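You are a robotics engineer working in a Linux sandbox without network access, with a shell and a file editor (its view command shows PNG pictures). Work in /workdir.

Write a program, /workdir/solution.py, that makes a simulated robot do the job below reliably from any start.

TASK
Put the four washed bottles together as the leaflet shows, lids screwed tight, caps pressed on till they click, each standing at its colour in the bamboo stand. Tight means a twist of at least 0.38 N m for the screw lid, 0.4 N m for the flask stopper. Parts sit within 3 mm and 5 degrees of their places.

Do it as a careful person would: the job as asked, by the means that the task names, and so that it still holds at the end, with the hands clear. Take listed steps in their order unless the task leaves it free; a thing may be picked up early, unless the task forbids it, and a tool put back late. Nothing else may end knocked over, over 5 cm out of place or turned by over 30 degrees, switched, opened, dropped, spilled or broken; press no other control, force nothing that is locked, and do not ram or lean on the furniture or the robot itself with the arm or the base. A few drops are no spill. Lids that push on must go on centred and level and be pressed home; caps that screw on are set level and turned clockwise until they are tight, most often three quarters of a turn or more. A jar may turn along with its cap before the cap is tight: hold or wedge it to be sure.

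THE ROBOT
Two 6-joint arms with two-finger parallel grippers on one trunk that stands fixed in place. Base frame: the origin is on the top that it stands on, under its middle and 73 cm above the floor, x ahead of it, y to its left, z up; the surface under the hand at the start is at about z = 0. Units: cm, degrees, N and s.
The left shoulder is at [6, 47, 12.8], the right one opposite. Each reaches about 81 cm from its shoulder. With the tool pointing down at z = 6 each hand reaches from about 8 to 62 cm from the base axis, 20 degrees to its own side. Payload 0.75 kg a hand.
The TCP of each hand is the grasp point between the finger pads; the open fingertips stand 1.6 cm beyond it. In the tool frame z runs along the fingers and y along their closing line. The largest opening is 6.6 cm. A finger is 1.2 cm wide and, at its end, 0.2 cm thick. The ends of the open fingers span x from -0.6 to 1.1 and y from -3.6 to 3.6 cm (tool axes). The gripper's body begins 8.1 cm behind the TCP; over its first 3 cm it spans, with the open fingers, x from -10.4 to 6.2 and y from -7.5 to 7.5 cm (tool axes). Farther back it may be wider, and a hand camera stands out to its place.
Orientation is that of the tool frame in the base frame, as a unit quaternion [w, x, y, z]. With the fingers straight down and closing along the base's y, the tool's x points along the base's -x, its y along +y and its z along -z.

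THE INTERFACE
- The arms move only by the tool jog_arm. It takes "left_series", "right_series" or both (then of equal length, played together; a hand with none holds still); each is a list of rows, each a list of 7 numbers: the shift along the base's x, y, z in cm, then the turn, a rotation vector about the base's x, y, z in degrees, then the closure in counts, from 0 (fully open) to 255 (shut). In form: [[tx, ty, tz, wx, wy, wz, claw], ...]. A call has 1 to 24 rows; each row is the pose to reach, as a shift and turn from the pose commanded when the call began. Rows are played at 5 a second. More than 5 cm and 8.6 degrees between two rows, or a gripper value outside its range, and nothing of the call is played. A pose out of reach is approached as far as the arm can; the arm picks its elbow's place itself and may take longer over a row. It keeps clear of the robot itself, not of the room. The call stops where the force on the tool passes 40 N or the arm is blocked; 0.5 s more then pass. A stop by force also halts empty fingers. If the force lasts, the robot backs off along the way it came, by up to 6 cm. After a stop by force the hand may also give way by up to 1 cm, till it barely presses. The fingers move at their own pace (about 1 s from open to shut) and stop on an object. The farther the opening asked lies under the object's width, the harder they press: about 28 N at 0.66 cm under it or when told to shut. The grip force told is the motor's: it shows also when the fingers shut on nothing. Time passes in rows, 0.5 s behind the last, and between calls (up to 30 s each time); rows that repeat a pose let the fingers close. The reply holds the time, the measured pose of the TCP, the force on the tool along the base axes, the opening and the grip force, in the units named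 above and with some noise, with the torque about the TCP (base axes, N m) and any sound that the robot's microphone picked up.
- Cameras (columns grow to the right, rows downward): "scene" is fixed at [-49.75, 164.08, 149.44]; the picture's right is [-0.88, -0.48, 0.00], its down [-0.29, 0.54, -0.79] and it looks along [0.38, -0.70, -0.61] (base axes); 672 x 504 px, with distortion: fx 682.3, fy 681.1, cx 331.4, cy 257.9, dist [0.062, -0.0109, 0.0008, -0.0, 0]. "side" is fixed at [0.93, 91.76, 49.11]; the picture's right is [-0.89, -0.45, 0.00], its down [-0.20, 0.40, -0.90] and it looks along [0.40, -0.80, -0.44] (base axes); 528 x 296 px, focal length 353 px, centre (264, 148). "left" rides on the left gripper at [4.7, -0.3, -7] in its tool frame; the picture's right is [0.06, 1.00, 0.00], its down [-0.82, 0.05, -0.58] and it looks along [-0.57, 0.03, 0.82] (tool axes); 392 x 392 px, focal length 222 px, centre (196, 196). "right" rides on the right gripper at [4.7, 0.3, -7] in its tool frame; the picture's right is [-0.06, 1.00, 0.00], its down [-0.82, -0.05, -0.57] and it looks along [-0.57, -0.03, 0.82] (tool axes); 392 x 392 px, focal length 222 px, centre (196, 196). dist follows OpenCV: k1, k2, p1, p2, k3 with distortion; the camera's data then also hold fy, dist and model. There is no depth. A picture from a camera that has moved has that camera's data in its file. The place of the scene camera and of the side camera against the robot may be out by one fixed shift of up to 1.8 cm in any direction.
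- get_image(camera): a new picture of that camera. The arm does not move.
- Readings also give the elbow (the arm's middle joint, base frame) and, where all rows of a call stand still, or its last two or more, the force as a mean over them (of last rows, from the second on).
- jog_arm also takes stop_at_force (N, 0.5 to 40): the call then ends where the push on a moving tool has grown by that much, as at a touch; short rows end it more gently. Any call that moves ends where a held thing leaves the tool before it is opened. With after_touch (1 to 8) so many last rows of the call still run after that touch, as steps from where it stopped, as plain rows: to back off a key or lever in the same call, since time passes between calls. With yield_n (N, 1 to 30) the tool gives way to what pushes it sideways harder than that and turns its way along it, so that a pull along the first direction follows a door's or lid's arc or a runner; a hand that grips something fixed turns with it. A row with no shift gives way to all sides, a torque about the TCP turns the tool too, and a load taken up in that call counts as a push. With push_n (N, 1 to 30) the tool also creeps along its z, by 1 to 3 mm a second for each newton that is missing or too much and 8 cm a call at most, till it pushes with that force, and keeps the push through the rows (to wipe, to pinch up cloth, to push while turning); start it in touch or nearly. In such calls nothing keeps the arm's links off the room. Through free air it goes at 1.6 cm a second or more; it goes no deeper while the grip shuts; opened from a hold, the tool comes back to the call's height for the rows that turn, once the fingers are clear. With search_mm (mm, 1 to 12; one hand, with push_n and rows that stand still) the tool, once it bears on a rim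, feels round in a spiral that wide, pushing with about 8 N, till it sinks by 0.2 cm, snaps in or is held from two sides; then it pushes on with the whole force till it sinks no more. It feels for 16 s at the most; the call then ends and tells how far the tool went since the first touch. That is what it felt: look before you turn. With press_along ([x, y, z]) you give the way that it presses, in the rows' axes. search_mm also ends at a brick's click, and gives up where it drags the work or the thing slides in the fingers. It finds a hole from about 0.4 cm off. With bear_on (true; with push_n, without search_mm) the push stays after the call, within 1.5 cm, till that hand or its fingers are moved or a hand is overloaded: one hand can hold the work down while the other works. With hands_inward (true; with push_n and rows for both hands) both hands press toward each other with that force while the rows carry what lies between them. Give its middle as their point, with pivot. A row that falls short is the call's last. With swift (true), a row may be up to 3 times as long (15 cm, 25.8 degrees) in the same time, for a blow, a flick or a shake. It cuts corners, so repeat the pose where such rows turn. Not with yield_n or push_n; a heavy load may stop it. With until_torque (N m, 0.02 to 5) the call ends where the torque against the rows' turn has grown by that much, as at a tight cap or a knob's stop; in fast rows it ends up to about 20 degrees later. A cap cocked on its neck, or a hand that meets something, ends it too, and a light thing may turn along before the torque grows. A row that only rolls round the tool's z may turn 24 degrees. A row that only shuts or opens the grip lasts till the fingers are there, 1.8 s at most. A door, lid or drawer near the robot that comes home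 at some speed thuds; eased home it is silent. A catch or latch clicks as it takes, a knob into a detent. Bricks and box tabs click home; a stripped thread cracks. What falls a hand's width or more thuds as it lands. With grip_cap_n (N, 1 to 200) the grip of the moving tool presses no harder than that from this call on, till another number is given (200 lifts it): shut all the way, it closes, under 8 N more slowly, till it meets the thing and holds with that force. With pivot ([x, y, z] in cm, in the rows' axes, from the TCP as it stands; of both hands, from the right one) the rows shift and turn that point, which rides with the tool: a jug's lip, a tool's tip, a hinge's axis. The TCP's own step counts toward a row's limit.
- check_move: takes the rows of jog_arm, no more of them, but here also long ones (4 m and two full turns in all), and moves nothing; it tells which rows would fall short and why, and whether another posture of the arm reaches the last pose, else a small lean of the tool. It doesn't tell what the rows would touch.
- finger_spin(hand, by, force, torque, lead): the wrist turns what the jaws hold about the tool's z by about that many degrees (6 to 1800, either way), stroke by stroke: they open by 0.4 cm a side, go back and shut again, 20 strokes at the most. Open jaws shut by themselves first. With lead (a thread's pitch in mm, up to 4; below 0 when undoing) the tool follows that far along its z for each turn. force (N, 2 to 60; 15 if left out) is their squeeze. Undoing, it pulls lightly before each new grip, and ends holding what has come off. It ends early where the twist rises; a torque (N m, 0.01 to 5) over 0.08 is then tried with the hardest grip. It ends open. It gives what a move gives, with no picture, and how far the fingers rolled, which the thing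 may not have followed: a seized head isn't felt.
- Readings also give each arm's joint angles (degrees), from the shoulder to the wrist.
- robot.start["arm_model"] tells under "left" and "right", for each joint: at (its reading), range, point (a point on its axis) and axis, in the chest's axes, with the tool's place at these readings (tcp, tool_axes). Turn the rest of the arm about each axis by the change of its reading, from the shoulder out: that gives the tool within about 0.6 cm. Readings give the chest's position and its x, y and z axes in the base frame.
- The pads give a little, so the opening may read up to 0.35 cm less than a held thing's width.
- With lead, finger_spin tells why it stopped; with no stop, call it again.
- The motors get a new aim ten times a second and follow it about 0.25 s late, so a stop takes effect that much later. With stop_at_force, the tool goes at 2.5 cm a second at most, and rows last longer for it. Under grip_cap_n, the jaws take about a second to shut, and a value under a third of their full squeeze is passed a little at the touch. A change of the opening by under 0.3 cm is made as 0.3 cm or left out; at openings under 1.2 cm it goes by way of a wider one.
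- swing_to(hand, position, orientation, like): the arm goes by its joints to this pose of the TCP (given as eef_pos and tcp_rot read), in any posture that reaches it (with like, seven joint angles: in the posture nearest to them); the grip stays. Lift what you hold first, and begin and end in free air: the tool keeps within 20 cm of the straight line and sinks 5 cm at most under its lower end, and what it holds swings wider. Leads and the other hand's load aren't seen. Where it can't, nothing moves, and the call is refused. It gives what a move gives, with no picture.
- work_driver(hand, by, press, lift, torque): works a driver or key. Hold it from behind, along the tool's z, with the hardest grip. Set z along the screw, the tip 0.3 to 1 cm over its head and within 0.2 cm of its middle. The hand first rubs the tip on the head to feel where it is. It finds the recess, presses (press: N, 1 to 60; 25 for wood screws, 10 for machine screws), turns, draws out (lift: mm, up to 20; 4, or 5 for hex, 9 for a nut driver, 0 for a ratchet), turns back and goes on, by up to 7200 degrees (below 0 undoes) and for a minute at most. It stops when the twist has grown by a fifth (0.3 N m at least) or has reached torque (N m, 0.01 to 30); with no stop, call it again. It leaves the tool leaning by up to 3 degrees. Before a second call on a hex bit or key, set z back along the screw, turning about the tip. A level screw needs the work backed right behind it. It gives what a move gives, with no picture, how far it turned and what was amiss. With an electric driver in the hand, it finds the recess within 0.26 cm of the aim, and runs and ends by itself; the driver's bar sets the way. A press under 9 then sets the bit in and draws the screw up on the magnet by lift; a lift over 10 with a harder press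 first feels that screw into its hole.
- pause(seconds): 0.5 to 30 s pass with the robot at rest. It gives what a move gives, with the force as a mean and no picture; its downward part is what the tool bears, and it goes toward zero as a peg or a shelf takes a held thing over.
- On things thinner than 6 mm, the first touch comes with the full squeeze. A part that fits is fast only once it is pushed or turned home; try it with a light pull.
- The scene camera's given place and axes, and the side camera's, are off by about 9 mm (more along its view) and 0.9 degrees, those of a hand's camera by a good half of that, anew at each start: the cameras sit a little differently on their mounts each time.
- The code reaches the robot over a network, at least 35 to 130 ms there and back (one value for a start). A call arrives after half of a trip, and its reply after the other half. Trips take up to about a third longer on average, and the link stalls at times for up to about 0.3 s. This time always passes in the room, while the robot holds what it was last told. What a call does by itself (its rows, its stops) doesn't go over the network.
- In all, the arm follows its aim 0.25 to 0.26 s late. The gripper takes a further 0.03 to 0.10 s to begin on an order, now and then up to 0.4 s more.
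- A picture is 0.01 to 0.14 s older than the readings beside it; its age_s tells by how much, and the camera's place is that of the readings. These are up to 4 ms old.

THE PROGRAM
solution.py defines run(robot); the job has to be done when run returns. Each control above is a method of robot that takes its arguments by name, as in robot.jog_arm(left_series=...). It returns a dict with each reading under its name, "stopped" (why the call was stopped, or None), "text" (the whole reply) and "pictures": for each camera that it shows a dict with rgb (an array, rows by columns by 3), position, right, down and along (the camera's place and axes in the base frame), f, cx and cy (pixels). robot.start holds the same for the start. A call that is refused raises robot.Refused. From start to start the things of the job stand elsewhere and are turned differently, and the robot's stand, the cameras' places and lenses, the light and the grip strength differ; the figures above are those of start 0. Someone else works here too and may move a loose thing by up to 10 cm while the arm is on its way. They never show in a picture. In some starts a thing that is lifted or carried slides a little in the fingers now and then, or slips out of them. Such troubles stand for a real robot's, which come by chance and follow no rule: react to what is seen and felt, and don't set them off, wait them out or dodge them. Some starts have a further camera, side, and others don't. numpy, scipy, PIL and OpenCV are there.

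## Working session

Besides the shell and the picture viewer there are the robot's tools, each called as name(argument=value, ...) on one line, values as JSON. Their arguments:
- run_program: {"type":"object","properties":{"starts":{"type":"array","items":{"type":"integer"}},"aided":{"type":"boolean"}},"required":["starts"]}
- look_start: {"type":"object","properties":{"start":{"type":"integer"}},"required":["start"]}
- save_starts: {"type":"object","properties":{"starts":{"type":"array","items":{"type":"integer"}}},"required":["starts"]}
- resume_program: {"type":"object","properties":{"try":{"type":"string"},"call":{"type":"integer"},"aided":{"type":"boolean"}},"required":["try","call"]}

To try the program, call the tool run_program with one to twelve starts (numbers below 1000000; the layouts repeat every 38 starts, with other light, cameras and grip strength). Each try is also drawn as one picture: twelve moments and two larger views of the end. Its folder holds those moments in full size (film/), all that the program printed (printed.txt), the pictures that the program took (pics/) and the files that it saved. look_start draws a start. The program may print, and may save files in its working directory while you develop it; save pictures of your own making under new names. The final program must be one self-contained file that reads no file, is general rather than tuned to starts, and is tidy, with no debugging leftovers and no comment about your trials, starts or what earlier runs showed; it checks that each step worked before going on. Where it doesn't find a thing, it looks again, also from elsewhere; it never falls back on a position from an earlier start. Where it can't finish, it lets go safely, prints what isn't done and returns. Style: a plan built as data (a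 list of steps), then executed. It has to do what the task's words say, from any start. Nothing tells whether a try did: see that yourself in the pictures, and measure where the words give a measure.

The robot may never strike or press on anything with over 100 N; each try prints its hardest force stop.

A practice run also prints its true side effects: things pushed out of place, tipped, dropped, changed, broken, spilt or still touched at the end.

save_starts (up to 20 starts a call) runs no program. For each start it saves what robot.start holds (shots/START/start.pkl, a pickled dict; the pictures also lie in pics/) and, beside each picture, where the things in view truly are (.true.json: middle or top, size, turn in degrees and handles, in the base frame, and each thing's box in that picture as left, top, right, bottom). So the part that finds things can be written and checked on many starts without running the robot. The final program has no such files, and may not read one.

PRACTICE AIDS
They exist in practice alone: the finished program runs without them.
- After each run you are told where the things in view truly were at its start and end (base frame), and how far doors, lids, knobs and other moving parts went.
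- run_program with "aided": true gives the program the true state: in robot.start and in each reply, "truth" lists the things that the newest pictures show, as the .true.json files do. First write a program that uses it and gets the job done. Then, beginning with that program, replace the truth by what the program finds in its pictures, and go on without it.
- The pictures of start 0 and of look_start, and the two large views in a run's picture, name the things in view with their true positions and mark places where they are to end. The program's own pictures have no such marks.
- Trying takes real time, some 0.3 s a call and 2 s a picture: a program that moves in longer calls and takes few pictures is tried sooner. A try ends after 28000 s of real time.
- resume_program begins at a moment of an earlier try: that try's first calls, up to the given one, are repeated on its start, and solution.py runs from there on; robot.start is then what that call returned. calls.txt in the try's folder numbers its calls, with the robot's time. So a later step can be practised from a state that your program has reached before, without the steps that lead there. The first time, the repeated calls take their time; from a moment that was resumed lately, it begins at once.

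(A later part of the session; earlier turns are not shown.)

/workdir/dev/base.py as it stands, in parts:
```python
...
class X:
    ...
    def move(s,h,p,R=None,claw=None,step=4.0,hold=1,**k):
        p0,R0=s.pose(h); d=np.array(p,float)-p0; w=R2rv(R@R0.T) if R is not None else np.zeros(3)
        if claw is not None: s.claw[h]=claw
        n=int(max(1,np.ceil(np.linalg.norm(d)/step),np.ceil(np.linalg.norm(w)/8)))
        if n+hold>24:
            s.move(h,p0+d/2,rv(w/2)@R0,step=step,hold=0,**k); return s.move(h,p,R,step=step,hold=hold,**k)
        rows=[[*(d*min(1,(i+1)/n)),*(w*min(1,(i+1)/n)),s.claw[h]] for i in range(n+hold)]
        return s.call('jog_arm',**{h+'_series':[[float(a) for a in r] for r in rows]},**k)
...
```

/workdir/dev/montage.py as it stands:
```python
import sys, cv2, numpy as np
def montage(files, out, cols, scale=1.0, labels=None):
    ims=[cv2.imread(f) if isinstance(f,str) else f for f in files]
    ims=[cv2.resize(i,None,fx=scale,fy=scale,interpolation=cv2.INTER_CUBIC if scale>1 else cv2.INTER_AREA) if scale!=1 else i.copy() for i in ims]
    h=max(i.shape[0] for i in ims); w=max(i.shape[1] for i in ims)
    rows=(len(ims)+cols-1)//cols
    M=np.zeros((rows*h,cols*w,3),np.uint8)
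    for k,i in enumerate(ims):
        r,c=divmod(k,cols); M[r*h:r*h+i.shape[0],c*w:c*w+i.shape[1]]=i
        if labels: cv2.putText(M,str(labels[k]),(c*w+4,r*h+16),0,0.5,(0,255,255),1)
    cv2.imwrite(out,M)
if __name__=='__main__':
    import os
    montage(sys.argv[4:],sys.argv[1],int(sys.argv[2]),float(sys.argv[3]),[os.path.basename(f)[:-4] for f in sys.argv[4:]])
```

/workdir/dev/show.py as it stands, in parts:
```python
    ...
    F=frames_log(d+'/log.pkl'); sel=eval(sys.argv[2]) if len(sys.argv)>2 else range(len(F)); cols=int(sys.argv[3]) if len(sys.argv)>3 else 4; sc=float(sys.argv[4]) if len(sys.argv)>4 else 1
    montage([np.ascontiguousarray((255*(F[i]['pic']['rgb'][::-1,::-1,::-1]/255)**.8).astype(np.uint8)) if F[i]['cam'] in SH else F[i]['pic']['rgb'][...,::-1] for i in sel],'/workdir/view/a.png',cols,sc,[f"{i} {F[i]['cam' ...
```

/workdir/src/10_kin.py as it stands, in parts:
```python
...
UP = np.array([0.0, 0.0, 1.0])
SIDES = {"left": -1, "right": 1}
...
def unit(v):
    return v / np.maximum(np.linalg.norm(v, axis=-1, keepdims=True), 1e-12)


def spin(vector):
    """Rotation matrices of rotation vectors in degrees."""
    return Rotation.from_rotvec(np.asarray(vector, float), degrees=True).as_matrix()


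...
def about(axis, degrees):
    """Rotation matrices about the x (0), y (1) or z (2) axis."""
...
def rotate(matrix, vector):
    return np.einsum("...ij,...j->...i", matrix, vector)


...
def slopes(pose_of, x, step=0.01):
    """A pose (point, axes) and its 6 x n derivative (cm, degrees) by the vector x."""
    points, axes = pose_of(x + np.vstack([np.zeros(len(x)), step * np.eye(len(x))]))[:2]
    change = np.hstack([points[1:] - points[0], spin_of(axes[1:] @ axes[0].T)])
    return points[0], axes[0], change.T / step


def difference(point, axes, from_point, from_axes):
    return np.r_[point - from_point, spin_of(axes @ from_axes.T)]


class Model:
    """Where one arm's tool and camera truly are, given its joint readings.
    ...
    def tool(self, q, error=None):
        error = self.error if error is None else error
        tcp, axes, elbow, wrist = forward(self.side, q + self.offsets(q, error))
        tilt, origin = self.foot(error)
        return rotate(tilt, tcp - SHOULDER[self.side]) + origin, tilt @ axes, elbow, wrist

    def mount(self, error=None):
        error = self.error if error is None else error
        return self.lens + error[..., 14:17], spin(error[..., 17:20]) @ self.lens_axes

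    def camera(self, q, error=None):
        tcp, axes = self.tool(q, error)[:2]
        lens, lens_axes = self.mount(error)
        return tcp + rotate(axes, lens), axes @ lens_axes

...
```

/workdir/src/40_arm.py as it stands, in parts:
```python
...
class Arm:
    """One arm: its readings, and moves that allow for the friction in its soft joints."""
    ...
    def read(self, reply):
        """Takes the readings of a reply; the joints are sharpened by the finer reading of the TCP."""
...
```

```bash
cd /workdir; cat > src/20_things.py <<'EOF'
# --------------------------------------------------------------------------- the things and their shapes

def ring(radius, height, count, x=0.0, y=0.0):
    """Points and tangents of a level circle."""
    angle = (np.arange(count) + 0.5) * 2 * np.pi / count
    cos, sin = np.cos(angle), np.sin(angle)
    return np.c_[x + radius * cos, y + radius * sin, np.full(count, height)], np.c_[-sin, cos, np.zeros(count)]


def stroke(a, b, count, margin=0.15):
    """Points and tangents of a straight edge."""
    a, b = np.array(a, float), np.array(b, float)
    return a + (b - a) * np.linspace(margin, 1 - margin, count)[:, None], np.tile(unit(b - a), (count, 1))


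def joined(edges):
    return np.vstack([edge[0] for edge in edges]), np.vstack([edge[1] for edge in edges])


class Turned:
    """A solid of revolution: its outer profile and bore as (radius, height), and the circles that show."""

    def __init__(self, outer, bore=(), rings=(), see_through=False):
        self.outer, self.bore, self.see_through = np.array(outer, float), np.array(bore, float), see_through
        self.rings = list(rings)
        self.radius, self.height = self.outer.max(0)

    def radius_at(self, height):
        return np.interp(height, self.outer[:, 1] + 1e-6 * np.arange(len(self.outer)), self.outer[:, 0], 0, 0)

    def outline(self, eye, spacing):
        edges = [ring(r, z, int(np.clip(2 * np.pi * r / spacing, 10, 56))) for r, z in self.rings]
        bearing, away = math.atan2(eye[1], eye[0]), math.hypot(eye[0], eye[1])
        for (r0, z0), (r1, z1) in zip(self.outer, self.outer[1:]):
            if z1 - z0 > max(0.45, 0.7 * abs(r1 - r0)):
                cosine = (r0 + (r1 - r0) / (z1 - z0) * (eye[2] - z0)) / max(away, 1e-6)
                count = int(np.clip((z1 - z0) * away / np.linalg.norm(eye - [0, 0, z0]) / spacing, 1, 14))
                for angle in bearing + np.array([-1, 1]) * math.acos(cosine) if abs(cosine) < 0.97 else ():
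                    cos, sin = math.cos(angle), math.sin(angle)
                    edges.append(stroke([r0 * cos, r0 * sin, z0], [r1 * cos, r1 * sin, z1], count, 0.5 / count))
        return joined(edges)

    def hides(self, points, eye, margin):
        """Whether the solid, grown by margin, lies between these points and the eye."""
        ray = eye - points
        square = np.maximum((ray[:, :2] ** 2).sum(1), 1e-9)
        middle = -(points[:, :2] * ray[:, :2]).sum(1) / square
        half = np.sqrt(np.maximum(middle ** 2 - ((points[:, :2] ** 2).sum(1) - (self.radius + abs(margin)) ** 2) / square, 0))
        rise = np.where(np.abs(ray[:, 2]) < 1e-6, 1e-6, ray[:, 2])
        ends = np.sort(np.c_[(-margin - points[:, 2]) / rise, (self.height + margin - points[:, 2]) / rise], 1)
        first = np.maximum(np.maximum(middle - half, ends[:, 0]), 0)
        last = np.minimum(np.minimum(middle + half, ends[:, 1]), 1)
        probe = points[:, None] + np.linspace(first, last, 26).T[:, 1:-1, None] * ray[:, None]
        radius, height = np.hypot(probe[..., 0], probe[..., 1]), np.clip(probe[..., 2], 1e-3, self.height - 1e-3)
        solid = radius < np.minimum(self.radius_at(height - 0.02 * (margin < 0)), self.radius_at(height)) + margin
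        if len(self.bore) and margin < 0:
            solid &= radius > np.interp(height, self.bore[:, 1], self.bore[:, 0], -1) - margin
        return solid.any(1) & (last > first)


class StandShape:
    """The bamboo stand; x runs along it from the green hole to the yellow one."""
    HALF = np.array([18.5, 4.7])
    radius, height, see_through = 19.1, 3.4, False
    FLOOR, MARK_Y = 0.8, -3.745
    HOLES = {"green": (-13.5, 2.915), "blue": (-4.5, 3.015), "red": (4.5, 3.015), "yellow": (13.5, 2.815)}

    def hole(self, colour):
        return np.array([self.HOLES[colour][0], 0.31, self.FLOOR])

    def outline(self, eye, spacing):
        (length, width), top, edges = self.HALF, self.height, []
        for x, radius in self.HOLES.values():
            edges.append(ring(radius, top, 36, x, 0.31))
            points, tangents = ring(radius, 0.87, 22, x, 0.31)
            mouth = points + (eye - points) * (top - 0.87) / max(eye[2] - 0.87, 3)
            seen = np.hypot(mouth[:, 0] - x, mouth[:, 1] - 0.31) < radius - 0.5
            edges.append((points[seen], tangents[seen]))
            for way in (-1, 1):
                y = self.MARK_Y + 0.54 * way
                edges.append(stroke((x - 2.195, y, top), (x + 2.195, y, top), 5))
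                edges.append(stroke((x + 2.195 * way, -4.285, top), (x + 2.195 * way, -3.205, top), 2, 0.35))
        for way in (-1, 1):
            edges.append(stroke((-length, way * width, top), (length, way * width, top), 26, 0.06))
            edges.append(stroke((way * length, -width, top), (way * length, width, top), 8, 0.2))
        return joined(edges)

    def hides(self, points, eye, margin):
        if margin < 0:
            return np.zeros(len(points), bool)
        part = np.clip((self.height + margin - points[:, 2]) / np.maximum(eye[2] - points[:, 2], 1e-3), 0, 1)
        probe = points[:, None] + (part[:, None] * np.linspace(0, 1, 6))[..., None] * (eye - points)[:, None]
        return (np.abs(probe[..., :2]) < self.HALF + margin).all(-1).any(1) & (part > 0)


@dataclass(eq=False)
class Thing:
    name: str
    colour: str
    shape: object
    at: np.ndarray = None  # the middle of its foot; None until it is found
    axes: np.ndarray = field(default_factory=lambda: np.eye(3))

    def to_world(self, points):
        return np.asarray(points) @ self.axes.T + self.at

    def to_own(self, points):
        return (np.asarray(points) - self.at) @ self.axes

    def shift(self, step, pivot):
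        """Moves it by a shift and a turn (six numbers) about pivot."""
        turn = spin(step[3:])
        self.at, self.axes = pivot + turn @ (self.at - pivot) + step[:3], turn @ self.axes


EOF
cat > src/30_see.py <<'EOF'
# --------------------------------------------------------------------------- measuring in pictures

FOCAL, CENTRE, SIZE = 222.3, 195.5, 392
HUES = {"green": (132, 32, .28), "blue": (220, 22, .33), "red": (357, 15, .42), "yellow": (46, 8, .5), "wood": (32, 9, .26)}


def project(eye, axes, points):
    local = rotate(np.swapaxes(axes, -1, -2), points - eye)
    return FOCAL * local[..., :2] / np.maximum(local[..., 2:], 0.3) + CENTRE


def sample(layer, pixels):
    """Values of a picture layer between its pixels."""
    flat = np.clip(pixels.reshape(-1, 2), -2, SIZE + 1).astype(np.float32)
    grid = np.vstack([flat, np.zeros((256 - len(flat) % 256, 2), np.float32)]).reshape(-1, 256, 2)
    values = cv2.remap(layer, grid[..., 0], grid[..., 1], cv2.INTER_LINEAR, borderMode=cv2.BORDER_CONSTANT)
    return values.reshape(-1, *layer.shape[2:])[:len(flat)].reshape(*pixels.shape[:-1], *layer.shape[2:])


def blurred(layer, sigma):
    return cv2.GaussianBlur(layer.astype(np.float32), (0, 0), sigma)


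def ramp(value, low, high):
    return np.clip((value - low) / (high - low), 0, 1).astype(np.float32)


def finger_corners(width, way):
    """One finger as its camera sees it: outer edge, the two corners of the tip, inner edge (tool frame)."""
    return np.array([[1.437, 1.758, -2.0], [0.715, 0.18, 1.6], [0.715, 0, 1.6], [-0.267, 0, 1.6],
                     [-2.498, 0.618, -4.5]]) * [1, way, 1] + [0, way * width / 2, 0]


class Shot:
    """A picture of a hand camera with the table's colour made white, and where it was taken from."""

    def __init__(self, model, q, width, rgb):
        self.model, self.q, self.width = model, q, width
        self.eye, self.axes = model.camera(q)
        self.mask_fingers()
        soft = blurred(rgb, 1.0)
        high, low = soft.max(2), soft.min(2)
        grey = (high - low < 0.35 * high) & (high < 250) & (self.free > 0)
        grey &= high >= np.percentile(high[grey], 40) if grey.sum() > 500 else False
        white = np.median(soft[grey], 0) if grey.any() else np.full(3, 180, np.float32)
        self.image = blurred(rgb / white, 0.7)
        hue, strength, value = cv2.split(cv2.cvtColor(blurred(rgb / white, 0.8), cv2.COLOR_RGB2HSV))
        self.tint = {}
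        for colour, (middle, spread, least) in HUES.items():
            self.tint[colour] = (ramp(np.abs((hue - middle + 180) % 360 - 180), spread * 1.25, spread * 0.75)
                                 * ramp(strength, least - 0.08, least + 0.08) * ramp(value, 0.06, 0.14))
        self.tint["wood"] *= ramp(strength, 0.76, 0.66)
        self.tint["black"] = ramp(value, 0.62, 0.48) * ramp(strength * value, 0.12, 0.07)
        self.plain = ramp(strength * value, 0.14, 0.08)

    def mask_fingers(self):
        free = np.ones((SIZE, SIZE), np.uint8)
        for way in (-1, 1):
            outer, *tip, inner = project(*self.model.mount(), finger_corners(self.width, way))
            beyond = inner + unit(inner - tip[-1]) * 500
            side = CENTRE + way * 900
            cv2.fillPoly(free, [np.int32([(side, outer[1]), outer, *tip, beyond, (side, beyond[1])])], 0)
        free[[0, -1]] = free[:, [0, -1]] = 0
        self.free = cv2.erode(free, np.ones((7, 7), np.uint8)).astype(np.float32)

    def pixels(self, points):
        return project(self.eye, self.axes, points)

    def shows(self, points):
        return (sample(self.free, self.pixels(points)) > 0.9) & ((points - self.eye) @ self.axes[:, 2] > 2)

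    def rays(self, pixels):
        return np.concatenate([(pixels - CENTRE) / FOCAL, np.ones(pixels.shape[:-1] + (1,))], -1) @ self.axes.T

    def on_level(self, pixels, height):
        rays = self.rays(pixels)
        return self.eye + rays * ((height - self.eye[2]) / np.minimum(rays[..., 2:], -0.05))

    def shift(self, step):
        self.eye, self.axes = self.eye + step[:3], spin(step[3:]) @ self.axes


def normals_of(eye, axes, points, tangents):
    pixels = project(eye, axes, points)
    along = unit(project(eye, axes, points + 0.01 * tangents) - pixels)
    return pixels, np.c_[-along[:, 1], along[:, 0]]


def profiles(layer, pixels, normals, reach):
    """A layer's values across each edge, in half pixels, averaged a little along it."""
    steps = np.arange(-reach - 1, reach + 1.01, 0.5)
    line = pixels[:, None] + steps[:, None] * normals[:, None]
    along = np.c_[-normals[:, 1], normals[:, 0]][:, None]
    return steps[1:-1], sum(sample(layer, line + k * along) for k in (-1, 0, 1)) / 3


def peaks(steps, contrast):
    """Place and height of the best peak in each row, nearer ones preferred; height 0 if there is none."""
    inner = contrast[:, 1:-1]
    local = (inner >= contrast[:, :-2]) & (inner >= contrast[:, 2:])
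    best = (inner * local * (1 - 0.6 * (steps[1:-1] / steps[-1]) ** 2)).argmax(1)
    rows = np.arange(len(best))
    left, top, right = (contrast[rows, best + k] for k in range(3))
    place = steps[best + 1] + 0.25 * np.clip((left - right) / np.minimum(left - 2 * top + right, -1e-9), -1, 1)
    return place, top * local[rows, best]


def visible_outline(shot, thing, others):
    """The edge points of a thing that should show in a picture, and their tangents (world frame)."""
    eye = thing.to_own(shot.eye)
    points, tangents = thing.shape.outline(eye, 3.5 * np.linalg.norm(eye) / FOCAL)
    keep = shot.shows(thing.to_world(points))
    keep[keep] = ~thing.shape.hides(points[keep], eye, -0.04)
    points, tangents = thing.to_world(points[keep]), tangents[keep] @ thing.axes.T
    keep = ~hidden(shot, points, [other for other in others if other is not thing])
    return points[keep], tangents[keep]


def hidden(shot, points, things, margin=0.12):
    out = np.zeros(len(points), bool)
    rays = unit(points - shot.eye)
    for thing in things:
        middle = thing.to_world([0, 0, thing.shape.height / 2]) - shot.eye
        size = math.hypot(thing.shape.radius, thing.shape.height / 2) + margin
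        near = (rays @ middle) ** 2 > middle @ middle - size ** 2
        if near.any():
            out[near] |= thing.shape.hides(thing.to_own(points[near]), thing.to_own(shot.eye), margin)
    return out


class Edges:
    """Where the outline of a thing was found in a picture, searched within reach pixels."""

    def __init__(self, shot, thing, others, reach):
        self.shot, self.thing = shot, thing
        points, tangents = visible_outline(shot, thing, others)
        pixels, normals = normals_of(shot.eye, shot.axes, points, tangents)
        steps, values = profiles(shot.image, pixels, normals, reach)
        place, contrast = peaks(steps, np.linalg.norm(values[:, 2:] - values[:, :-2], axis=2))
        found = pixels + place[:, None] * normals
        keep = (contrast > 0.025) & (sample(shot.free, found) > 0.9)
        self.expected, self.points = len(points), thing.to_own(points[keep])
        self.normals, self.found, self.trust = normals[keep], found[keep], np.minimum(contrast[keep] / 0.1, 1)

    def misses(self):
        """World points, their misses in pixels, and how these grow as the points move."""
        shot, points = self.shot, self.thing.to_world(self.points)
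        pixels = shot.pixels(points)
        depth = np.maximum((points - shot.eye) @ shot.axes[:, 2], 0.3)
        growth = np.c_[self.normals * FOCAL, -(self.normals * (pixels - CENTRE)).sum(1)] / depth[:, None]
        return points, ((pixels - self.found) * self.normals).sum(1), growth @ shot.axes.T

    def weights(self, miss, scale):
        return self.trust / (1 + (miss / scale) ** 2) / 0.8 ** 2

    def agreement(self):
        """How many of the expected edge points lie on an edge, and their share."""
        count = float((self.trust * (np.abs(self.misses()[1]) < 0.9)).sum())
        return count, count / max(self.expected, 1)


def motion_rows(points, growth, pivot):
    return np.hstack([growth, np.radians(np.cross(points - pivot, growth))])


def fit(shots, thing, others, freedom, pivot=None, reaches=(5, 3, 2, 1.5)):
    """Moves a thing onto its edges. freedom's rows are the motions allowed, each one standard error long.

    Returns how many edge points agree in the end, their share, and the variance left of each freedom.
    """
    pivot = (thing.at if pivot is None else pivot).copy()
    freedom = np.asarray(freedom, float)
    used = np.zeros(len(freedom))
    for reach in reaches:
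        found = [Edges(shot, thing, others, reach) for shot in shots]
        for _ in range(3):
            normal, pull = np.eye(len(freedom)), used.copy()
            for edges in found:
                points, miss, growth = edges.misses()
                rows = motion_rows(points, growth, pivot) @ freedom.T
                weighted = rows.T * edges.weights(miss, reach / 3.5)
                normal, pull = normal + weighted @ rows, pull + weighted @ miss
            step = -np.linalg.solve(normal, pull)
            thing.shift(step @ freedom, pivot)
            used, pivot = used + step, pivot + (step @ freedom)[:3]
    count = sum(edges.agreement()[0] for edges in found)
    return count, count / max(sum(edges.expected for edges in found), 1), np.diag(np.linalg.inv(normal))


def anneal(score, starts, spread, rng, rounds=7, keep=25):
    """Random search for the best score, beginning with these candidates and narrowing as it goes."""
    for step in range(rounds):
        best = starts[np.argsort(-score(starts))[:keep]]
        jitter = rng.normal(size=(30 * keep, starts.shape[1])) * spread * 0.72 ** step
        starts = np.vstack([best, np.repeat(best, 30, 0) + jitter])
    values = score(starts)
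    return starts[values.argmax()], values.max()


# --------------------------------------------------------------------------- calibrating the arms

def fit_mount(shots):
    """Finds the camera's place on its gripper from the outline of the fingers."""
    model = shots[0].model
    corners = [(finger_corners(shots[0].width, way), way) for way in (-1, 1)]
    points, tangents = joined([(edge[0], edge[1] * way) for c, way in corners for edge in (
        stroke(c[2], c[3], 5, 0.22), stroke(c[3], c[4], 24, 0.04), stroke(c[0], c[1], 24, 0.06))])
    greys = [shot.image.mean(2) for shot in shots]
    soft = blurred(np.clip(np.max(greys, 0), 0.3, 0.65), 2)
    shifts = np.stack(np.meshgrid(*[np.arange(-1.35, 1.36, 0.15)] * 3), -1).reshape(-1, 1, 3)
    normals = normals_of(model.lens, model.lens_axes, points, tangents)[1]
    pixels = np.clip(project(model.lens + shifts, model.lens_axes, points), 5, SIZE - 6)
    error = np.zeros(20)
    error[14:17] = shifts[(sample(soft, pixels + 4 * normals) - sample(soft, pixels - 4 * normals)).sum(1).argmax(), 0]
    for reach in (8, 5, 3, 2, 2, 2):
        lens, axes = model.mount(error)
        pixels, normals = normals_of(lens, axes, points, tangents)
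        depth = (points - lens) @ axes[:, 2]
        growth = (np.c_[normals * FOCAL, -(normals * (pixels - CENTRE)).sum(1)] / depth[:, None]) @ axes.T
        rows = motion_rows(points, growth, lens)
        normal = np.diag(Model.SPREAD[14:] ** -2.0)
        pull = normal @ error[14:]
        for grey in greys:
            steps, values = profiles(grey, pixels, normals, reach)
            place, contrast = peaks(steps, (values[:, 2:] - values[:, :-2]) * (values[:, :-2] < 0.7))
            good = (contrast > 0.05) & (pixels > reach + 2).all(1) & (pixels < SIZE - reach - 3).all(1)
            weighted = rows.T * good / (1 + (place * 4 / reach) ** 2) / (0.1 * len(greys))
            normal, pull = normal + weighted @ rows, pull + weighted @ place
        error[14:] -= np.linalg.solve(normal, pull)
    model.error[14:] = model.prior[14:] = error[14:]
    model.prior_weight[14:, 14:] = normal
    for shot in shots:
        shot.mask_fingers()


def spot_stand(shot, stand, doubt, rng):
    """Finds the stand by its colours, then turns and shifts the picture's camera to fit its edges.

    doubt is how far (degrees) the camera may be turned. A stand not yet found is put where it is seen.
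    """
    shape, top = stand.shape, stand.shape.height
    along = np.linspace(-17, 17, 11)
    layers = [(blurred(shot.tint["wood"], 1.5), [(x, y, top) for x in along for y in (-2.7, 0.3, 3.6)], 1.0),
              (blurred(shot.tint["wood"], 1.5), [(x, y, 2) for x in along for y in (-8, 8)]
               + [(x, y, 2) for x in (-21, 21) for y in (-3, -1, 1, 3)], -1.0)]
    layers += [(blurred(shot.tint[colour], 2.5), [(x + d, shape.MARK_Y, top) for d in (-1.5, 0, 1.5)], 3.0)
               for colour, (x, _) in shape.HOLES.items()]
    wrist = shot.model.tool(shot.q)[3]

    def score(guess):
        turn = np.swapaxes(spin(guess[:, 3:]), 1, 2)
        total = -0.5 * (guess[:, 3:] ** 2).sum(1) / doubt ** 2
        for layer, points, weight in layers:
            world = np.array(points) @ about(2, -guess[:, 2]) + np.c_[guess[:, :2], np.zeros(len(guess))][:, None]
            total += weight * sample(layer, shot.pixels((world - wrist) @ np.swapaxes(turn, 1, 2) + wrist)).sum(1)
        return total

    count = 5000
    turns = rng.normal(size=(count, 3)) * doubt
    if stand.at is None:
        wood = np.argwhere(cv2.erode(shot.tint["wood"] * shot.free, np.ones((3, 3))) > 0.7)[:, ::-1]
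        if len(wood) < 300:
            return 0
        places = np.c_[shot.on_level(wood[rng.integers(len(wood), size=count)].astype(float), top)[:, :2],
                       rng.uniform(-180, 180, count)]
        turns *= 0.3
    else:
        yaw = math.degrees(math.atan2(stand.axes[1, 0], stand.axes[0, 0]))
        places = np.r_[stand.at[:2], yaw] + rng.normal(size=(count, 3)) * 0.4 * doubt
    spread = np.r_[1.5, 1.5, 4, np.full(3, doubt * 0.5)] * (1 if stand.at is None else 0.6)
    guess = anneal(score, np.c_[places, turns], spread, rng, rounds=9)[0]
    seen = Thing(stand.name, stand.colour, shape, np.r_[guess[:2], 0], about(2, guess[2]))
    flat = seen.at, seen.axes
    seen.shift(np.r_[0, 0, 0, -guess[3:]], wrist)
    agreeing, share, _ = fit([shot], seen, [], np.diag([1, 1, 1, 3, 3, 3]), shot.eye, (8, 6, 4, 3, 2, 1.5))
    if agreeing < 70 or share < 0.42:
        return 0
    if stand.at is None:
        stand.at, stand.axes = flat
    shot.eye, shot.axes = stand.to_world(seen.to_own(shot.eye)), stand.axes @ seen.axes.T @ shot.axes
    return agreeing


def adjust(shots, things, reaches):
    """Fits the arms' errors, the cameras' poses and the things' places on the table to all edges at once."""
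    models = list({shot.model.side: shot.model for shot in shots}.values())
    blocks, size = {}, 0
    for item, length in [(m, 20) for m in models] + [(t, 3) for t in things] + [(s, 6) for s in shots]:
        blocks[id(item)], size = np.arange(size, size + length), size + length
    stray = np.repeat([0.06, 0.12], 3)
    for reach in reaches:
        found = [Edges(shot, thing, things, reach) for shot in shots for thing in things
                 if shot.shows(thing.to_world([[0, 0, 0], [0, 0, thing.shape.height], [8, 0, 3], [-8, 0, 3]])).any()]
        for turn in range(3):
            normal, pull = np.eye(size) * 1e-3, np.zeros(size)

            def add(items, rows, miss, weights):
                index = np.concatenate([blocks[id(item)] for item in items])
                normal[np.ix_(index, index)] += (rows.T * weights) @ rows
                pull[index] += (rows.T * weights) @ miss

            for edges in found:
                points, miss, growth = edges.misses()
                rows = np.hstack([motion_rows(points, growth, edges.thing.at)[:, [0, 1, 5]],
                                  -motion_rows(points, growth, edges.shot.eye)])
                add([edges.thing, edges.shot], rows, miss, edges.weights(miss, reach / 3.5))
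            for shot in shots:
                eye, axes, slope = slopes(lambda error: shot.model.camera(shot.q, error), shot.model.error)
                miss = difference(shot.eye, shot.axes, eye, axes)
                shot.stray = np.linalg.norm(miss / stray)
                add([shot.model, shot], np.hstack([-slope, np.eye(6)]), miss, stray ** -2 / (1 + (shot.stray / 6) ** 2))
            for model in models:
                index = blocks[id(model)]
                normal[np.ix_(index, index)] += model.prior_weight
                pull[index] += model.prior_weight @ (model.error - model.prior)
            step = -np.linalg.solve(normal, pull)
            for model in models:
                model.error += step[blocks[id(model)]]
            for thing in things:
                x, y, yaw = step[blocks[id(thing)]]
                thing.shift(np.array([x, y, 0, 0, 0, yaw]), thing.at)
            for shot in shots:
                shot.shift(step[blocks[id(shot)]])


def fit_arms(shots, stand):
    """Fits the arms' errors and the stand's place to the camera poses that spot_stand found."""
    models = list({shot.model.side: shot.model for shot in shots}.values())
    size, stray = 20 * len(models) + 3, np.repeat([0.15, 0.3], 3)
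    for turn in range(8):
        normal, pull = np.eye(size) * 1e-3, np.zeros(size)
        for shot in shots:
            eye, axes, slope = slopes(lambda error: shot.model.camera(shot.q, error), shot.model.error)
            miss = difference(shot.eye, shot.axes, eye, axes)
            rows = np.zeros((6, size))
            first = 20 * models.index(shot.model)
            rows[:, first:first + 20] = -slope
            rows[:, -3:] = np.c_[np.eye(6)[:, :2], np.r_[np.radians(np.cross(UP, shot.eye - stand.at)), UP]]
            shot.stray = np.linalg.norm(miss / stray)
            weighted = rows.T * stray ** -2 / (1 + (shot.stray / max(4, 60 / 2 ** turn)) ** 2)
            normal, pull = normal + weighted @ rows, pull + weighted @ miss
        for k, model in enumerate(models):
            normal[20 * k:20 * k + 20, 20 * k:20 * k + 20] += model.prior_weight
            pull[20 * k:20 * k + 20] += model.prior_weight @ (model.error - model.prior)
        step = -np.linalg.solve(normal, pull)
        for k, model in enumerate(models):
            model.error += step[20 * k:20 * k + 20]
        poses = [(stand.to_own(shot.eye), stand.axes.T @ shot.axes) for shot in shots]
        stand.shift(np.array([step[-3], step[-2], 0, 0, 0, step[-1]]), stand.at)
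        for shot, (eye, axes) in zip(shots, poses):
            shot.eye, shot.axes = stand.to_world(eye), stand.axes @ axes


EOF
cat > dev/lib.py <<'EOF'
import sys,glob,json,pickle,os,time
sys.path.insert(0,'/workdir/dev')
_src=''.join(open(f).read() for f in sorted(glob.glob('/workdir/src/*.py')))
open('/tmp/built.py','w').write(_src); exec(compile(_src,'/tmp/built.py','exec'))
from montage import montage
np.set_printoptions(precision=2,suppress=True,linewidth=190,floatmode='fixed',sign=' ')
def key(t):
    n=t['name']
    if n=='screw lid': n={5.6:'green lid',5.8:'blue lid',5.4:'yellow lid'}.get(t['size'][0],n)
    return n
def tours():
    D={}
    for p in sorted(glob.glob('/workdir/runs/01[5-9]_start*'))+sorted(glob.glob('/workdir/tours/*')):
        if os.path.exists(p+'/log.pkl'): D[int(p.split('start')[1])]=p
    return dict(sorted(D.items()))
class Fake:
    def __init__(s,r): s.start=r
def load(p):
    L=pickle.load(open(p+'/log.pkl','rb')); last=[l[3] for l in L if 'left_eef_pos' in l[3]][0]; arms={h:Arm(Fake(last),h) for h in SIDES}; S=[]; T={}
    for n,tag,k,r,_ in L:
        if 'left_eef_pos' in r: last=r
        for t in r.get('truth',[]): T[key(t),round(t['centre'][0]),round(t['centre'][1])]=t
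        if n=='get_image' and k['camera'] in SIDES:
            a=arms[k['camera']]; a.read(last); s=Shot(a.model,a.q,a.width,r['pictures'][k['camera']]['rgb']); s.tag=tag; s.rgb=r['pictures'][k['camera']]['rgb']; s.truth=r.get('truth'); S.append(s)
    return arms,S,list(T.values())
def draw(shot,things,scale=1,others=None,crop=None):
    im=cv2.resize((255*np.clip(shot.image[...,::-1]*.75,0,1)**.8).astype(np.uint8),None,fx=scale,fy=scale,interpolation=cv2.INTER_CUBIC)
    for t in things:
        if t.at is None: continue
        for u in shot.pixels(visible_outline(shot,t,others if others is not None else [o for o in things if o.at is not None])[0]): cv2.circle(im,tuple(((u+.5)*scale).astype(int)),1 if scale>1.5 else 0,(255,0,255),-1)
    return np.ascontiguousarray(im[::-1,::-1])
EOF
cat > dev/tcal.py <<'EOF'
from lib import *
def calib(p,verbose=True):
    arms,S,T=load(p); rng=np.random.default_rng(0); stand=Thing('stand','wood',StandShape()); good=[]; t0=time.time(); log=[]
    for h in SIDES:
        ss=[s for s in S if s.model.side==h]; fit_mount(ss[:6])
        sv=sorted([s for s in ss if s.tag=='survey'],key=lambda s:-(s.tint['wood']*s.free).sum())[:3]; n=0
        for s in sv+[s for s in ss if s.tag=='stand']:
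            s.eye,s.axes=s.model.camera(s.q); a=spot_stand(s,stand,3 if n<2 else 1.5,rng); log.append(int(a))
            if a: good.append(s); n+=1; fit_arms(good,stand)
    st=[round(s.stray,1) for s in good]; good=[s for s in good if s.stray<8]; adjust(good,[stand],(2,1.5))
    ts=[t for t in T if 'stand' in t['name']][0]
    if verbose: print(p[-12:],log,'stray',np.percentile(st,[50,100]).round(1),np.percentile([s.stray for s in good],[50,100]).round(1),'err',stand.at[:2]-ts['centre'][:2],round(np.degrees(np.arctan2(stand.axes[1,0],stand.axes[0,0]))-ts['yaw'],1),round(time.time()-t0,1),'s')
    for s in S:
        if s not in good: s.eye,s.axes=s.model.camera(s.q)
    return arms,S,T,stand,good
if __name__=='__main__':
    for k,p in tours().items():
        arms,S,T,stand,good=calib(p)
        for h in SIDES: print('    ',arms[h].model.error)
EOF
python3 dev/tcal.py
```

```text
s/015_start0 [253, 182, 287, 253, 283, 279, 252, 274, 261, 71, 277, 280, 268, 241, 262, 274] stray [  0.80  10.50] [ 0.60  1.00] err [-0.50 -0.10] -0.3 2.0 s
     [-0.31 -0.18 -0.18  1.66  1.45 -1.28  0.05 -0.00  0.10 -0.35  0.34  0.01  0.13 -0.11  0.37 -0.05 -0.93 -0.36 -0.19  0.28]
     [ 0.16 -0.16 -0.03 -0.49  1.72 -2.23  0.09  0.09  0.07  0.19  0.31 -0.01 -0.13 -0.11 -0.75 -0.60  0.41  0.47 -0.73  0.56]
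s/016_start1 [269, 216, 246, 275, 295, 294, 284, 292, 288, 276, 0, 289, 295, 286, 291, 290] stray [ 1.00  2.50] [ 0.50  1.10] err [ 0.59 -0.22] -0.2 2.0 s
     [ 0.72  0.13  0.27 -1.26 -2.32  1.31  0.02 -0.07 -0.15 -0.17 -0.20 -0.01 -0.03 -0.00  0.37 -0.02 -1.12 -0.02  0.15 -0.70]
     [-0.51  0.19 -0.06 -0.10  0.52 -2.74 -0.04  0.15  0.04 -0.03 -0.12  0.01  0.03 -0.12 -0.64  0.38  0.01  0.47  0.26 -0.01]
s/015_start2 [284, 292, 288, 278, 286, 263, 290, 293, 158, 286, 283, 286, 284, 267, 288] stray [ 0.80  1.70] [ 0.50  1.40] err [-0.12 -0.04] 0.3 1.8 s
     [-1.33 -0.45  0.13  3.58  1.19 -1.55  0.12 -0.06 -0.05 -0.41  0.22  0.02  0.16 -0.13  0.14 -0.57 -0.70 -0.05  0.08  0.30]
     [ 0.49  0.23 -0.13 -1.08  0.08  0.50  0.07  0.02  0.03  0.06 -0.09 -0.02 -0.16 -0.13 -0.14 -0.74  0.18 -0.26 -0.28  0.23]
s/016_start3 [263, 271, 277, 254, 272, 277, 275, 270, 280, 140, 274, 259, 274, 272, 266, 278] stray [ 0.90  4.20] [ 0.50  1.00] err [-0.29 -0.13] 0.4 1.9 s
     [-0.79 -0.20  0.26  2.53  0.83  1.88  0.08  0.05 -0.03 -0.37  0.31  0.01  0.09 -0.02 -0.25  0.02 -0.19  0.18  0.37  0.17]
     [-0.03 -0.03  0.14 -0.13  1.07 -3.27  0.09  0.01 -0.00  0.10  0.04 -0.01 -0.09 -0.03 -0.13 -0.33 -0.00  0.19 -0.48  0.13]
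s/016_start4 [292, 229, 286, 244, 295, 296, 285, 287, 295, 202, 285, 269, 287, 289, 291, 284] stray [ 0.80  1.40] [ 0.40  1.10] err [ 0.36  0.24] 0.2 1.9 s
     [ 0.35 -0.17  0.19 -1.51 -0.66 -0.82  0.04  0.07  0.01 -0.22  0.18 -0.01  0.07 -0.12 -0.35 -0.35  0.62 -0.72 -0.96  0.33]
     [-0.96 -0.30  0.17  3.24 -0.97  1.41  0.04  0.04  0.07  0.18  0.06  0.01 -0.07 -0.09 -0.67  0.46  0.35 -0.39 -0.36  0.41]
s/016_start5 [245, 292, 287, 271, 296, 296, 281, 292, 154, 293, 286, 258, 289, 296, 290, 275] stray [ 0.80  1.60] [ 0.50  0.80] err [ 0.23  0.10] 0.5 2.0 s
     [-0.51 -0.07  0.30  0.65 -0.00  0.35  0.02  0.03 -0.05 -0.26  0.04  0.01 -0.00 -0.09  0.56  0.34  0.06  0.61  0.13 -0.33]
     [ 0.38 -0.18  0.46 -0.34 -1.65 -1.35  0.06  0.13  0.07  0.05 -0.06 -0.01  0.00 -0.07 -0.54 -0.41  0.50  0.05  0.11  0.17]
s/016_start6 [212, 217, 88, 252, 290, 294, 270, 284, 287, 84, 273, 278, 295, 293, 287, 278] stray [ 0.90  2.10] [ 0.50  1.00] err [-0.10  0.13] 0.4 1.9 s
     [-0.59 -0.14  0.19  1.08  1.00 -3.51  0.06 -0.05 -0.07 -0.14 -0.02  0.01  0.06 -0.06 -0.48 -0.08 -0.27 -0.22  0.47 -0.30]
     [ 0.73 -0.31  0.72 -1.12 -1.33  3.87  0.14  0.15 -0.02 -0.05 -0.23 -0.01 -0.06 -0.11 -0.23 -0.04  0.47  0.29 -0.18 -0.35]
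s/016_start7 [287, 279, 76, 288, 293, 278, 286, 291, 242, 217, 268, 279, 293, 286, 284, 293] stray [ 0.80  1.90] [ 0.90  1.50] err [ 0.28  0.06] -0.3 1.8 s
     [-2.08 -0.47  0.17  5.69  0.07  1.60  0.15  0.11  0.07 -0.18  0.21  0.01  0.37 -0.18 -0.81  0.32  0.49 -0.15  0.15 -0.54]
     [-0.96 -0.13  0.35  3.79 -1.43 -2.81  0.07 -0.05  0.04  0.30 -0.12 -0.01 -0.37 -0.05  0.61  0.25 -0.32  0.55  0.27  0.20]
s/016_start8 [277, 212, 0, 288, 294, 297, 285, 295, 288, 77, 276, 286, 297, 293, 287, 284] stray [ 1.00  2.40] [ 0.60  1.50] err [ 0.63 -0.44] -0.0 1.8 s
     [-0.19  0.13 -0.07  2.07 -1.92  0.04 -0.01 -0.09 -0.03 -0.14 -0.14  0.01  0.10 -0.08 -0.17 -0.29 -0.20 -0.59  0.23 -0.05]
     [ 0.28 -0.00 -0.22 -1.88 -0.05  1.27  0.05  0.15  0.10  0.02 -0.02 -0.01 -0.10 -0.14  0.28 -0.45  0.08  0.17  0.78  0.09]
s/016_start9 [275, 241, 0, 284, 295, 291, 277, 295, 287, 140, 276, 280, 295, 287, 288, 289] stray [ 0.80  1.90] [ 0.70  1.10] err [ 0.65 -0.32] -0.1 1.8 s
     [-0.29  0.15  0.30  2.30 -2.54 -4.11 -0.06 -0.07 -0.01 -0.20 -0.32 -0.00  0.15 -0.04  0.63  0.06 -0.60  0.22 -0.27 -0.25]
     [-0.69 -0.32  0.49  0.91 -0.81 -1.20  0.09  0.10  0.03  0.10 -0.02  0.00 -0.15 -0.11  0.33 -0.14 -0.15 -0.02  0.15  0.43]
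/016_start10 [269, 238, 280, 245, 292, 293, 282, 272, 288, 148, 272, 293, 296, 281, 289, 288] stray [ 1.00  2.00] [ 0.60  1.30] err [-0.22  0.14] -0.1 1.9 s
     [ 0.70  0.20  0.59 -2.12  0.00 -0.68  0.03  0.02 -0.05 -0.06 -0.36 -0.02  0.02  0.03 -0.10 -0.42  0.04 -0.50  0.28  0.21]
     [-0.99 -0.43  0.06  2.68  1.27 -1.91  0.11  0.16  0.10  0.20  0.05  0.02 -0.02 -0.22  0.25  0.60  0.24 -0.36  0.35 -0.18]
/016_start11 [226, 200, 248, 249, 274, 280, 279, 277, 256, 0, 270, 262, 286, 271, 277, 268] stray [ 0.90  1.90] [ 0.70  1.10] err [ 0.14  0.54] 0.6 1.9 s
     [-0.94  0.18  0.30  1.01  0.68 -2.76  0.14  0.00  0.03 -0.17 -0.18  0.00  0.22  0.12  0.03  0.03 -0.07 -0.03  0.03 -0.48]
     [-0.62 -0.20 -0.45  3.62 -1.12 -1.45  0.01  0.03 -0.04  0.27  0.41 -0.00 -0.22 -0.10 -0.20  0.30 -0.08  0.19  0.20 -0.25]
/016_start12 [268, 169, 280, 254, 295, 293, 277, 288, 292, 118, 282, 268, 288, 287, 290, 286] stray [ 1.00  1.80] [ 0.50  0.70] err [-0.18 -0.04] 0.0 1.9 s
     [-0.04 -0.25  0.66  0.52 -0.30 -0.57  0.06  0.13  0.02 -0.11 -0.15 -0.00  0.09 -0.04 -0.61  0.29  0.12 -0.45 -0.17 -0.12]
     [-0.10 -0.39  0.41  0.15  0.55 -4.19  0.05  0.06  0.02  0.09  0.05  0.00 -0.09 -0.10  0.01  0.44  0.03  0.10 -0.02 -0.44]
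/016_start13 [231, 222, 280, 265, 291, 296, 280, 291, 283, 140, 276, 283, 296, 293, 290, 279] stray [ 1.00  2.00] [ 0.50  1.00] err [ 0.71  0.32] 0.1 1.9 s
     [-0.15 -0.23  0.13 -0.50 -1.49  1.09  0.10  0.04 -0.05 -0.16  0.15 -0.00  0.05 -0.11 -0.75 -0.51 -0.08 -0.71 -0.39 -0.07]
     [-0.41  0.13 -0.09  1.88 -2.20  3.28  0.08  0.10  0.05  0.04 -0.20  0.00 -0.05 -0.13  0.14  0.57 -0.32  0.20 -0.14  0.29]
```

```bash
cd /workdir; cat > dev/tleaf.py <<'EOF'
from tcal import *
def cloud(S):
    sift=cv2.SIFT_create(900); F=[]
    for s in S:
        g=np.clip(s.image.mean(2)*170,0,255).astype(np.uint8); k,d=sift.detectAndCompute(g,s.free.astype(np.uint8))
        F.append((unit(s.rays(np.array([p.pt for p in k]).reshape(-1,2)-.25)),d))
    out=[]
    for i in range(len(S)):
        for j in range(i):
            b=S[i].eye-S[j].eye
            if not 5<np.linalg.norm(b)<35 or len(F[i][0])<5 or len(F[j][0])<5: continue
            m=[a for a,c in cv2.BFMatcher().knnMatch(F[i][1],F[j][1],k=2) if a.distance<.8*c.distance]
            if not m: continue
            u,v=F[i][0][[a.queryIdx for a in m]],F[j][0][[a.trainIdx for a in m]]; n=np.cross(u,v); nn=(n*n).sum(1)
            t=(np.cross(-b,v)*n).sum(1)/nn; t2=(np.cross(-b,u)*n).sum(1)/nn; gap=np.abs(n@b)/np.sqrt(nn)
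            ok=(gap<.008*t)&(nn>.02)&(t>10)&(t2>10); out.append((S[i].eye+u*t[:,None])[ok])
    return np.vstack(out)
if __name__=='__main__':
  ims=[]
  for k,p in tours().items():
    arms,S,T,stand,good=calib(p,False); t0=time.time(); P=cloud(S); Q=P[(P[:,2]>3)&(P[:,2]<35)&(P[:,0]>stand.at[0])]; rng=np.random.default_rng(0); best=0
    for _ in range(500):
        a,b,c=Q[rng.integers(len(Q),size=3)]; n=unit(np.cross(b-a,c-a)); m=np.abs((Q-a)@n)<.4
        if m.sum()>best and abs(n).sum()>0: best,M=m.sum(),m
    c=Q[M].mean(0); n=np.linalg.svd(Q[M]-c)[2][2]; n*=-np.sign(n[0]); u=unit(np.cross(UP,n)); v=np.cross(n,u); o=c-v*c[2]/v[2]; a=(Q[M]-o)@u; b=(Q[M]-o)@v; o=o+u*(np.percentile(a,1)+np.percentile(a,99))/2
    print(k,len(P),best,'lean',np.degrees(np.arcsin(n[2])).round(1),'yaw',np.degrees(np.arctan2(-n[1],-n[0])).round(1),'foot',o[:2],'rel',o[:2]-stand.at[:2],'u',np.ptp(np.percentile(a,[1,99])).round(1),'v',np.percentile(b,[1,99]),round(time.time()-t0,1))
    if k in(0,1,2,7):
        A,B=np.meshgrid(np.arange(-25,25,.125),np.arange(34,-4,-.125)); G=o+A[...,None]*u+B[...,None]*v
        acc=[np.where(s.shows(G)[...,None],sample(s.image,s.pixels(G)),np.nan) for s in good]; im=np.nan_to_num(np.nanmedian(acc,0)); im=(np.clip(im[...,::-1]*.7,0,1)*255).astype(np.uint8).copy()
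        for t in range(0,400,40): cv2.line(im,(t,296),(t,304),(0,0,255))
        for t in range(32,300,40): cv2.line(im,(0,t),(8,t),(0,0,255))
        ims.append(im)
        A,B=np.meshgrid(np.arange(85,-85,-.425),np.arange(100,-29,-.425)); G=np.stack([B,A,0*A],-1)
        acc=[np.where(s.shows(G)[...,None]&(np.linalg.norm(G-s.eye,axis=-1)<85)[...,None],sample(s.image,s.pixels(G)),np.nan) for s in S]; im=np.nan_to_num(np.nanmedian(acc,0)); im=(np.clip(im[...,::-1]*.7,0,1)*255).astype(np.uint8).copy()
        for q in P[P[:,2]>2]: cv2.circle(im,(int((85-q[1])/.425),int((100-q[0])/.425)),0,(255,0,255))
        for t in range(-80,81,20): cv2.putText(im,str(t),(int((85-t)/.425)-8,300),0,.3,(0,255,255))
        for t in range(0,100,20): cv2.putText(im,str(t),(0,int((100-t)/.425)+3),0,.3,(0,255,255))
        ims.append(im)
  montage(ims,'/workdir/view/a.png',4,1.2)
EOF
python3 -W ignore dev/tleaf.py
```

```text
0 5654 4698 lean 30.2 yaw -1.1 foot [ 52.45   6.26] rel [ 10.05   1.07] u 37.7 v [  3.90  30.22] 1.2
1 5806 4527 lean 30.0 yaw -2.1 foot [ 53.68  15.27] rel [13.49 -1.72] u 37.8 v [  3.76  30.26] 1.1
2 4351 3485 lean 29.9 yaw -1.8 foot [ 54.67   6.76] rel [ 17.59   2.91] u 38.2 v [  3.96  30.27] 0.9
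3 5603 4676 lean 30.1 yaw 1.0 foot [ 49.92   6.05] rel [ 13.31   0.78] u 37.9 v [  3.73  30.19] 1.2
4 5815 4726 lean 29.9 yaw -0.3 foot [55.69 -1.68] rel [16.83 -4.73] u 36.1 v [  4.03  30.29] 1.2
5 4574 3471 lean 30.0 yaw -4.3 foot [ 54.89   7.02] rel [ 19.66   2.72] u 37.8 v [  3.83  30.27] 1.0
6 6042 4894 lean 29.9 yaw -2.2 foot [ 55.53  16.21] rel [ 12.83   0.78] u 37.7 v [  3.87  30.32] 1.2
7 6375 5261 lean 30.0 yaw -4.2 foot [ 47.05 -13.54] rel [ 9.47  2.90] u 37.2 v [  3.87  30.26] 1.3
8 6226 5024 lean 29.9 yaw -3.4 foot [ 55.23  15.37] rel [ 12.31   0.22] u 36.8 v [  3.78  30.22] 1.3
9 6262 4969 lean 29.9 yaw -2.1 foot [ 50.62  16.53] rel [ 8.77  5.85] u 37.5 v [  3.74  30.25] 1.3
10 5278 4181 lean 29.9 yaw -2.1 foot [ 54.41  17.37] rel [ 15.12   2.24] u 37.3 v [  3.78  30.24] 1.0
11 5451 4607 lean 30.0 yaw 0.7 foot [ 56.23  13.35] rel [ 12.79   1.71] u 37.0 v [  3.73  30.20] 1.1
12 5647 4767 lean 29.7 yaw 7.1 foot [ 53.08   6.75] rel [ 11.16   3.79] u 37.4 v [  3.86  30.26] 1.0
13 7406 6117 lean 29.9 yaw 3.8 foot [ 55.37  14.03] rel [ 10.76   0.11] u 37.1 v [  3.79  30.25] 1.6
```

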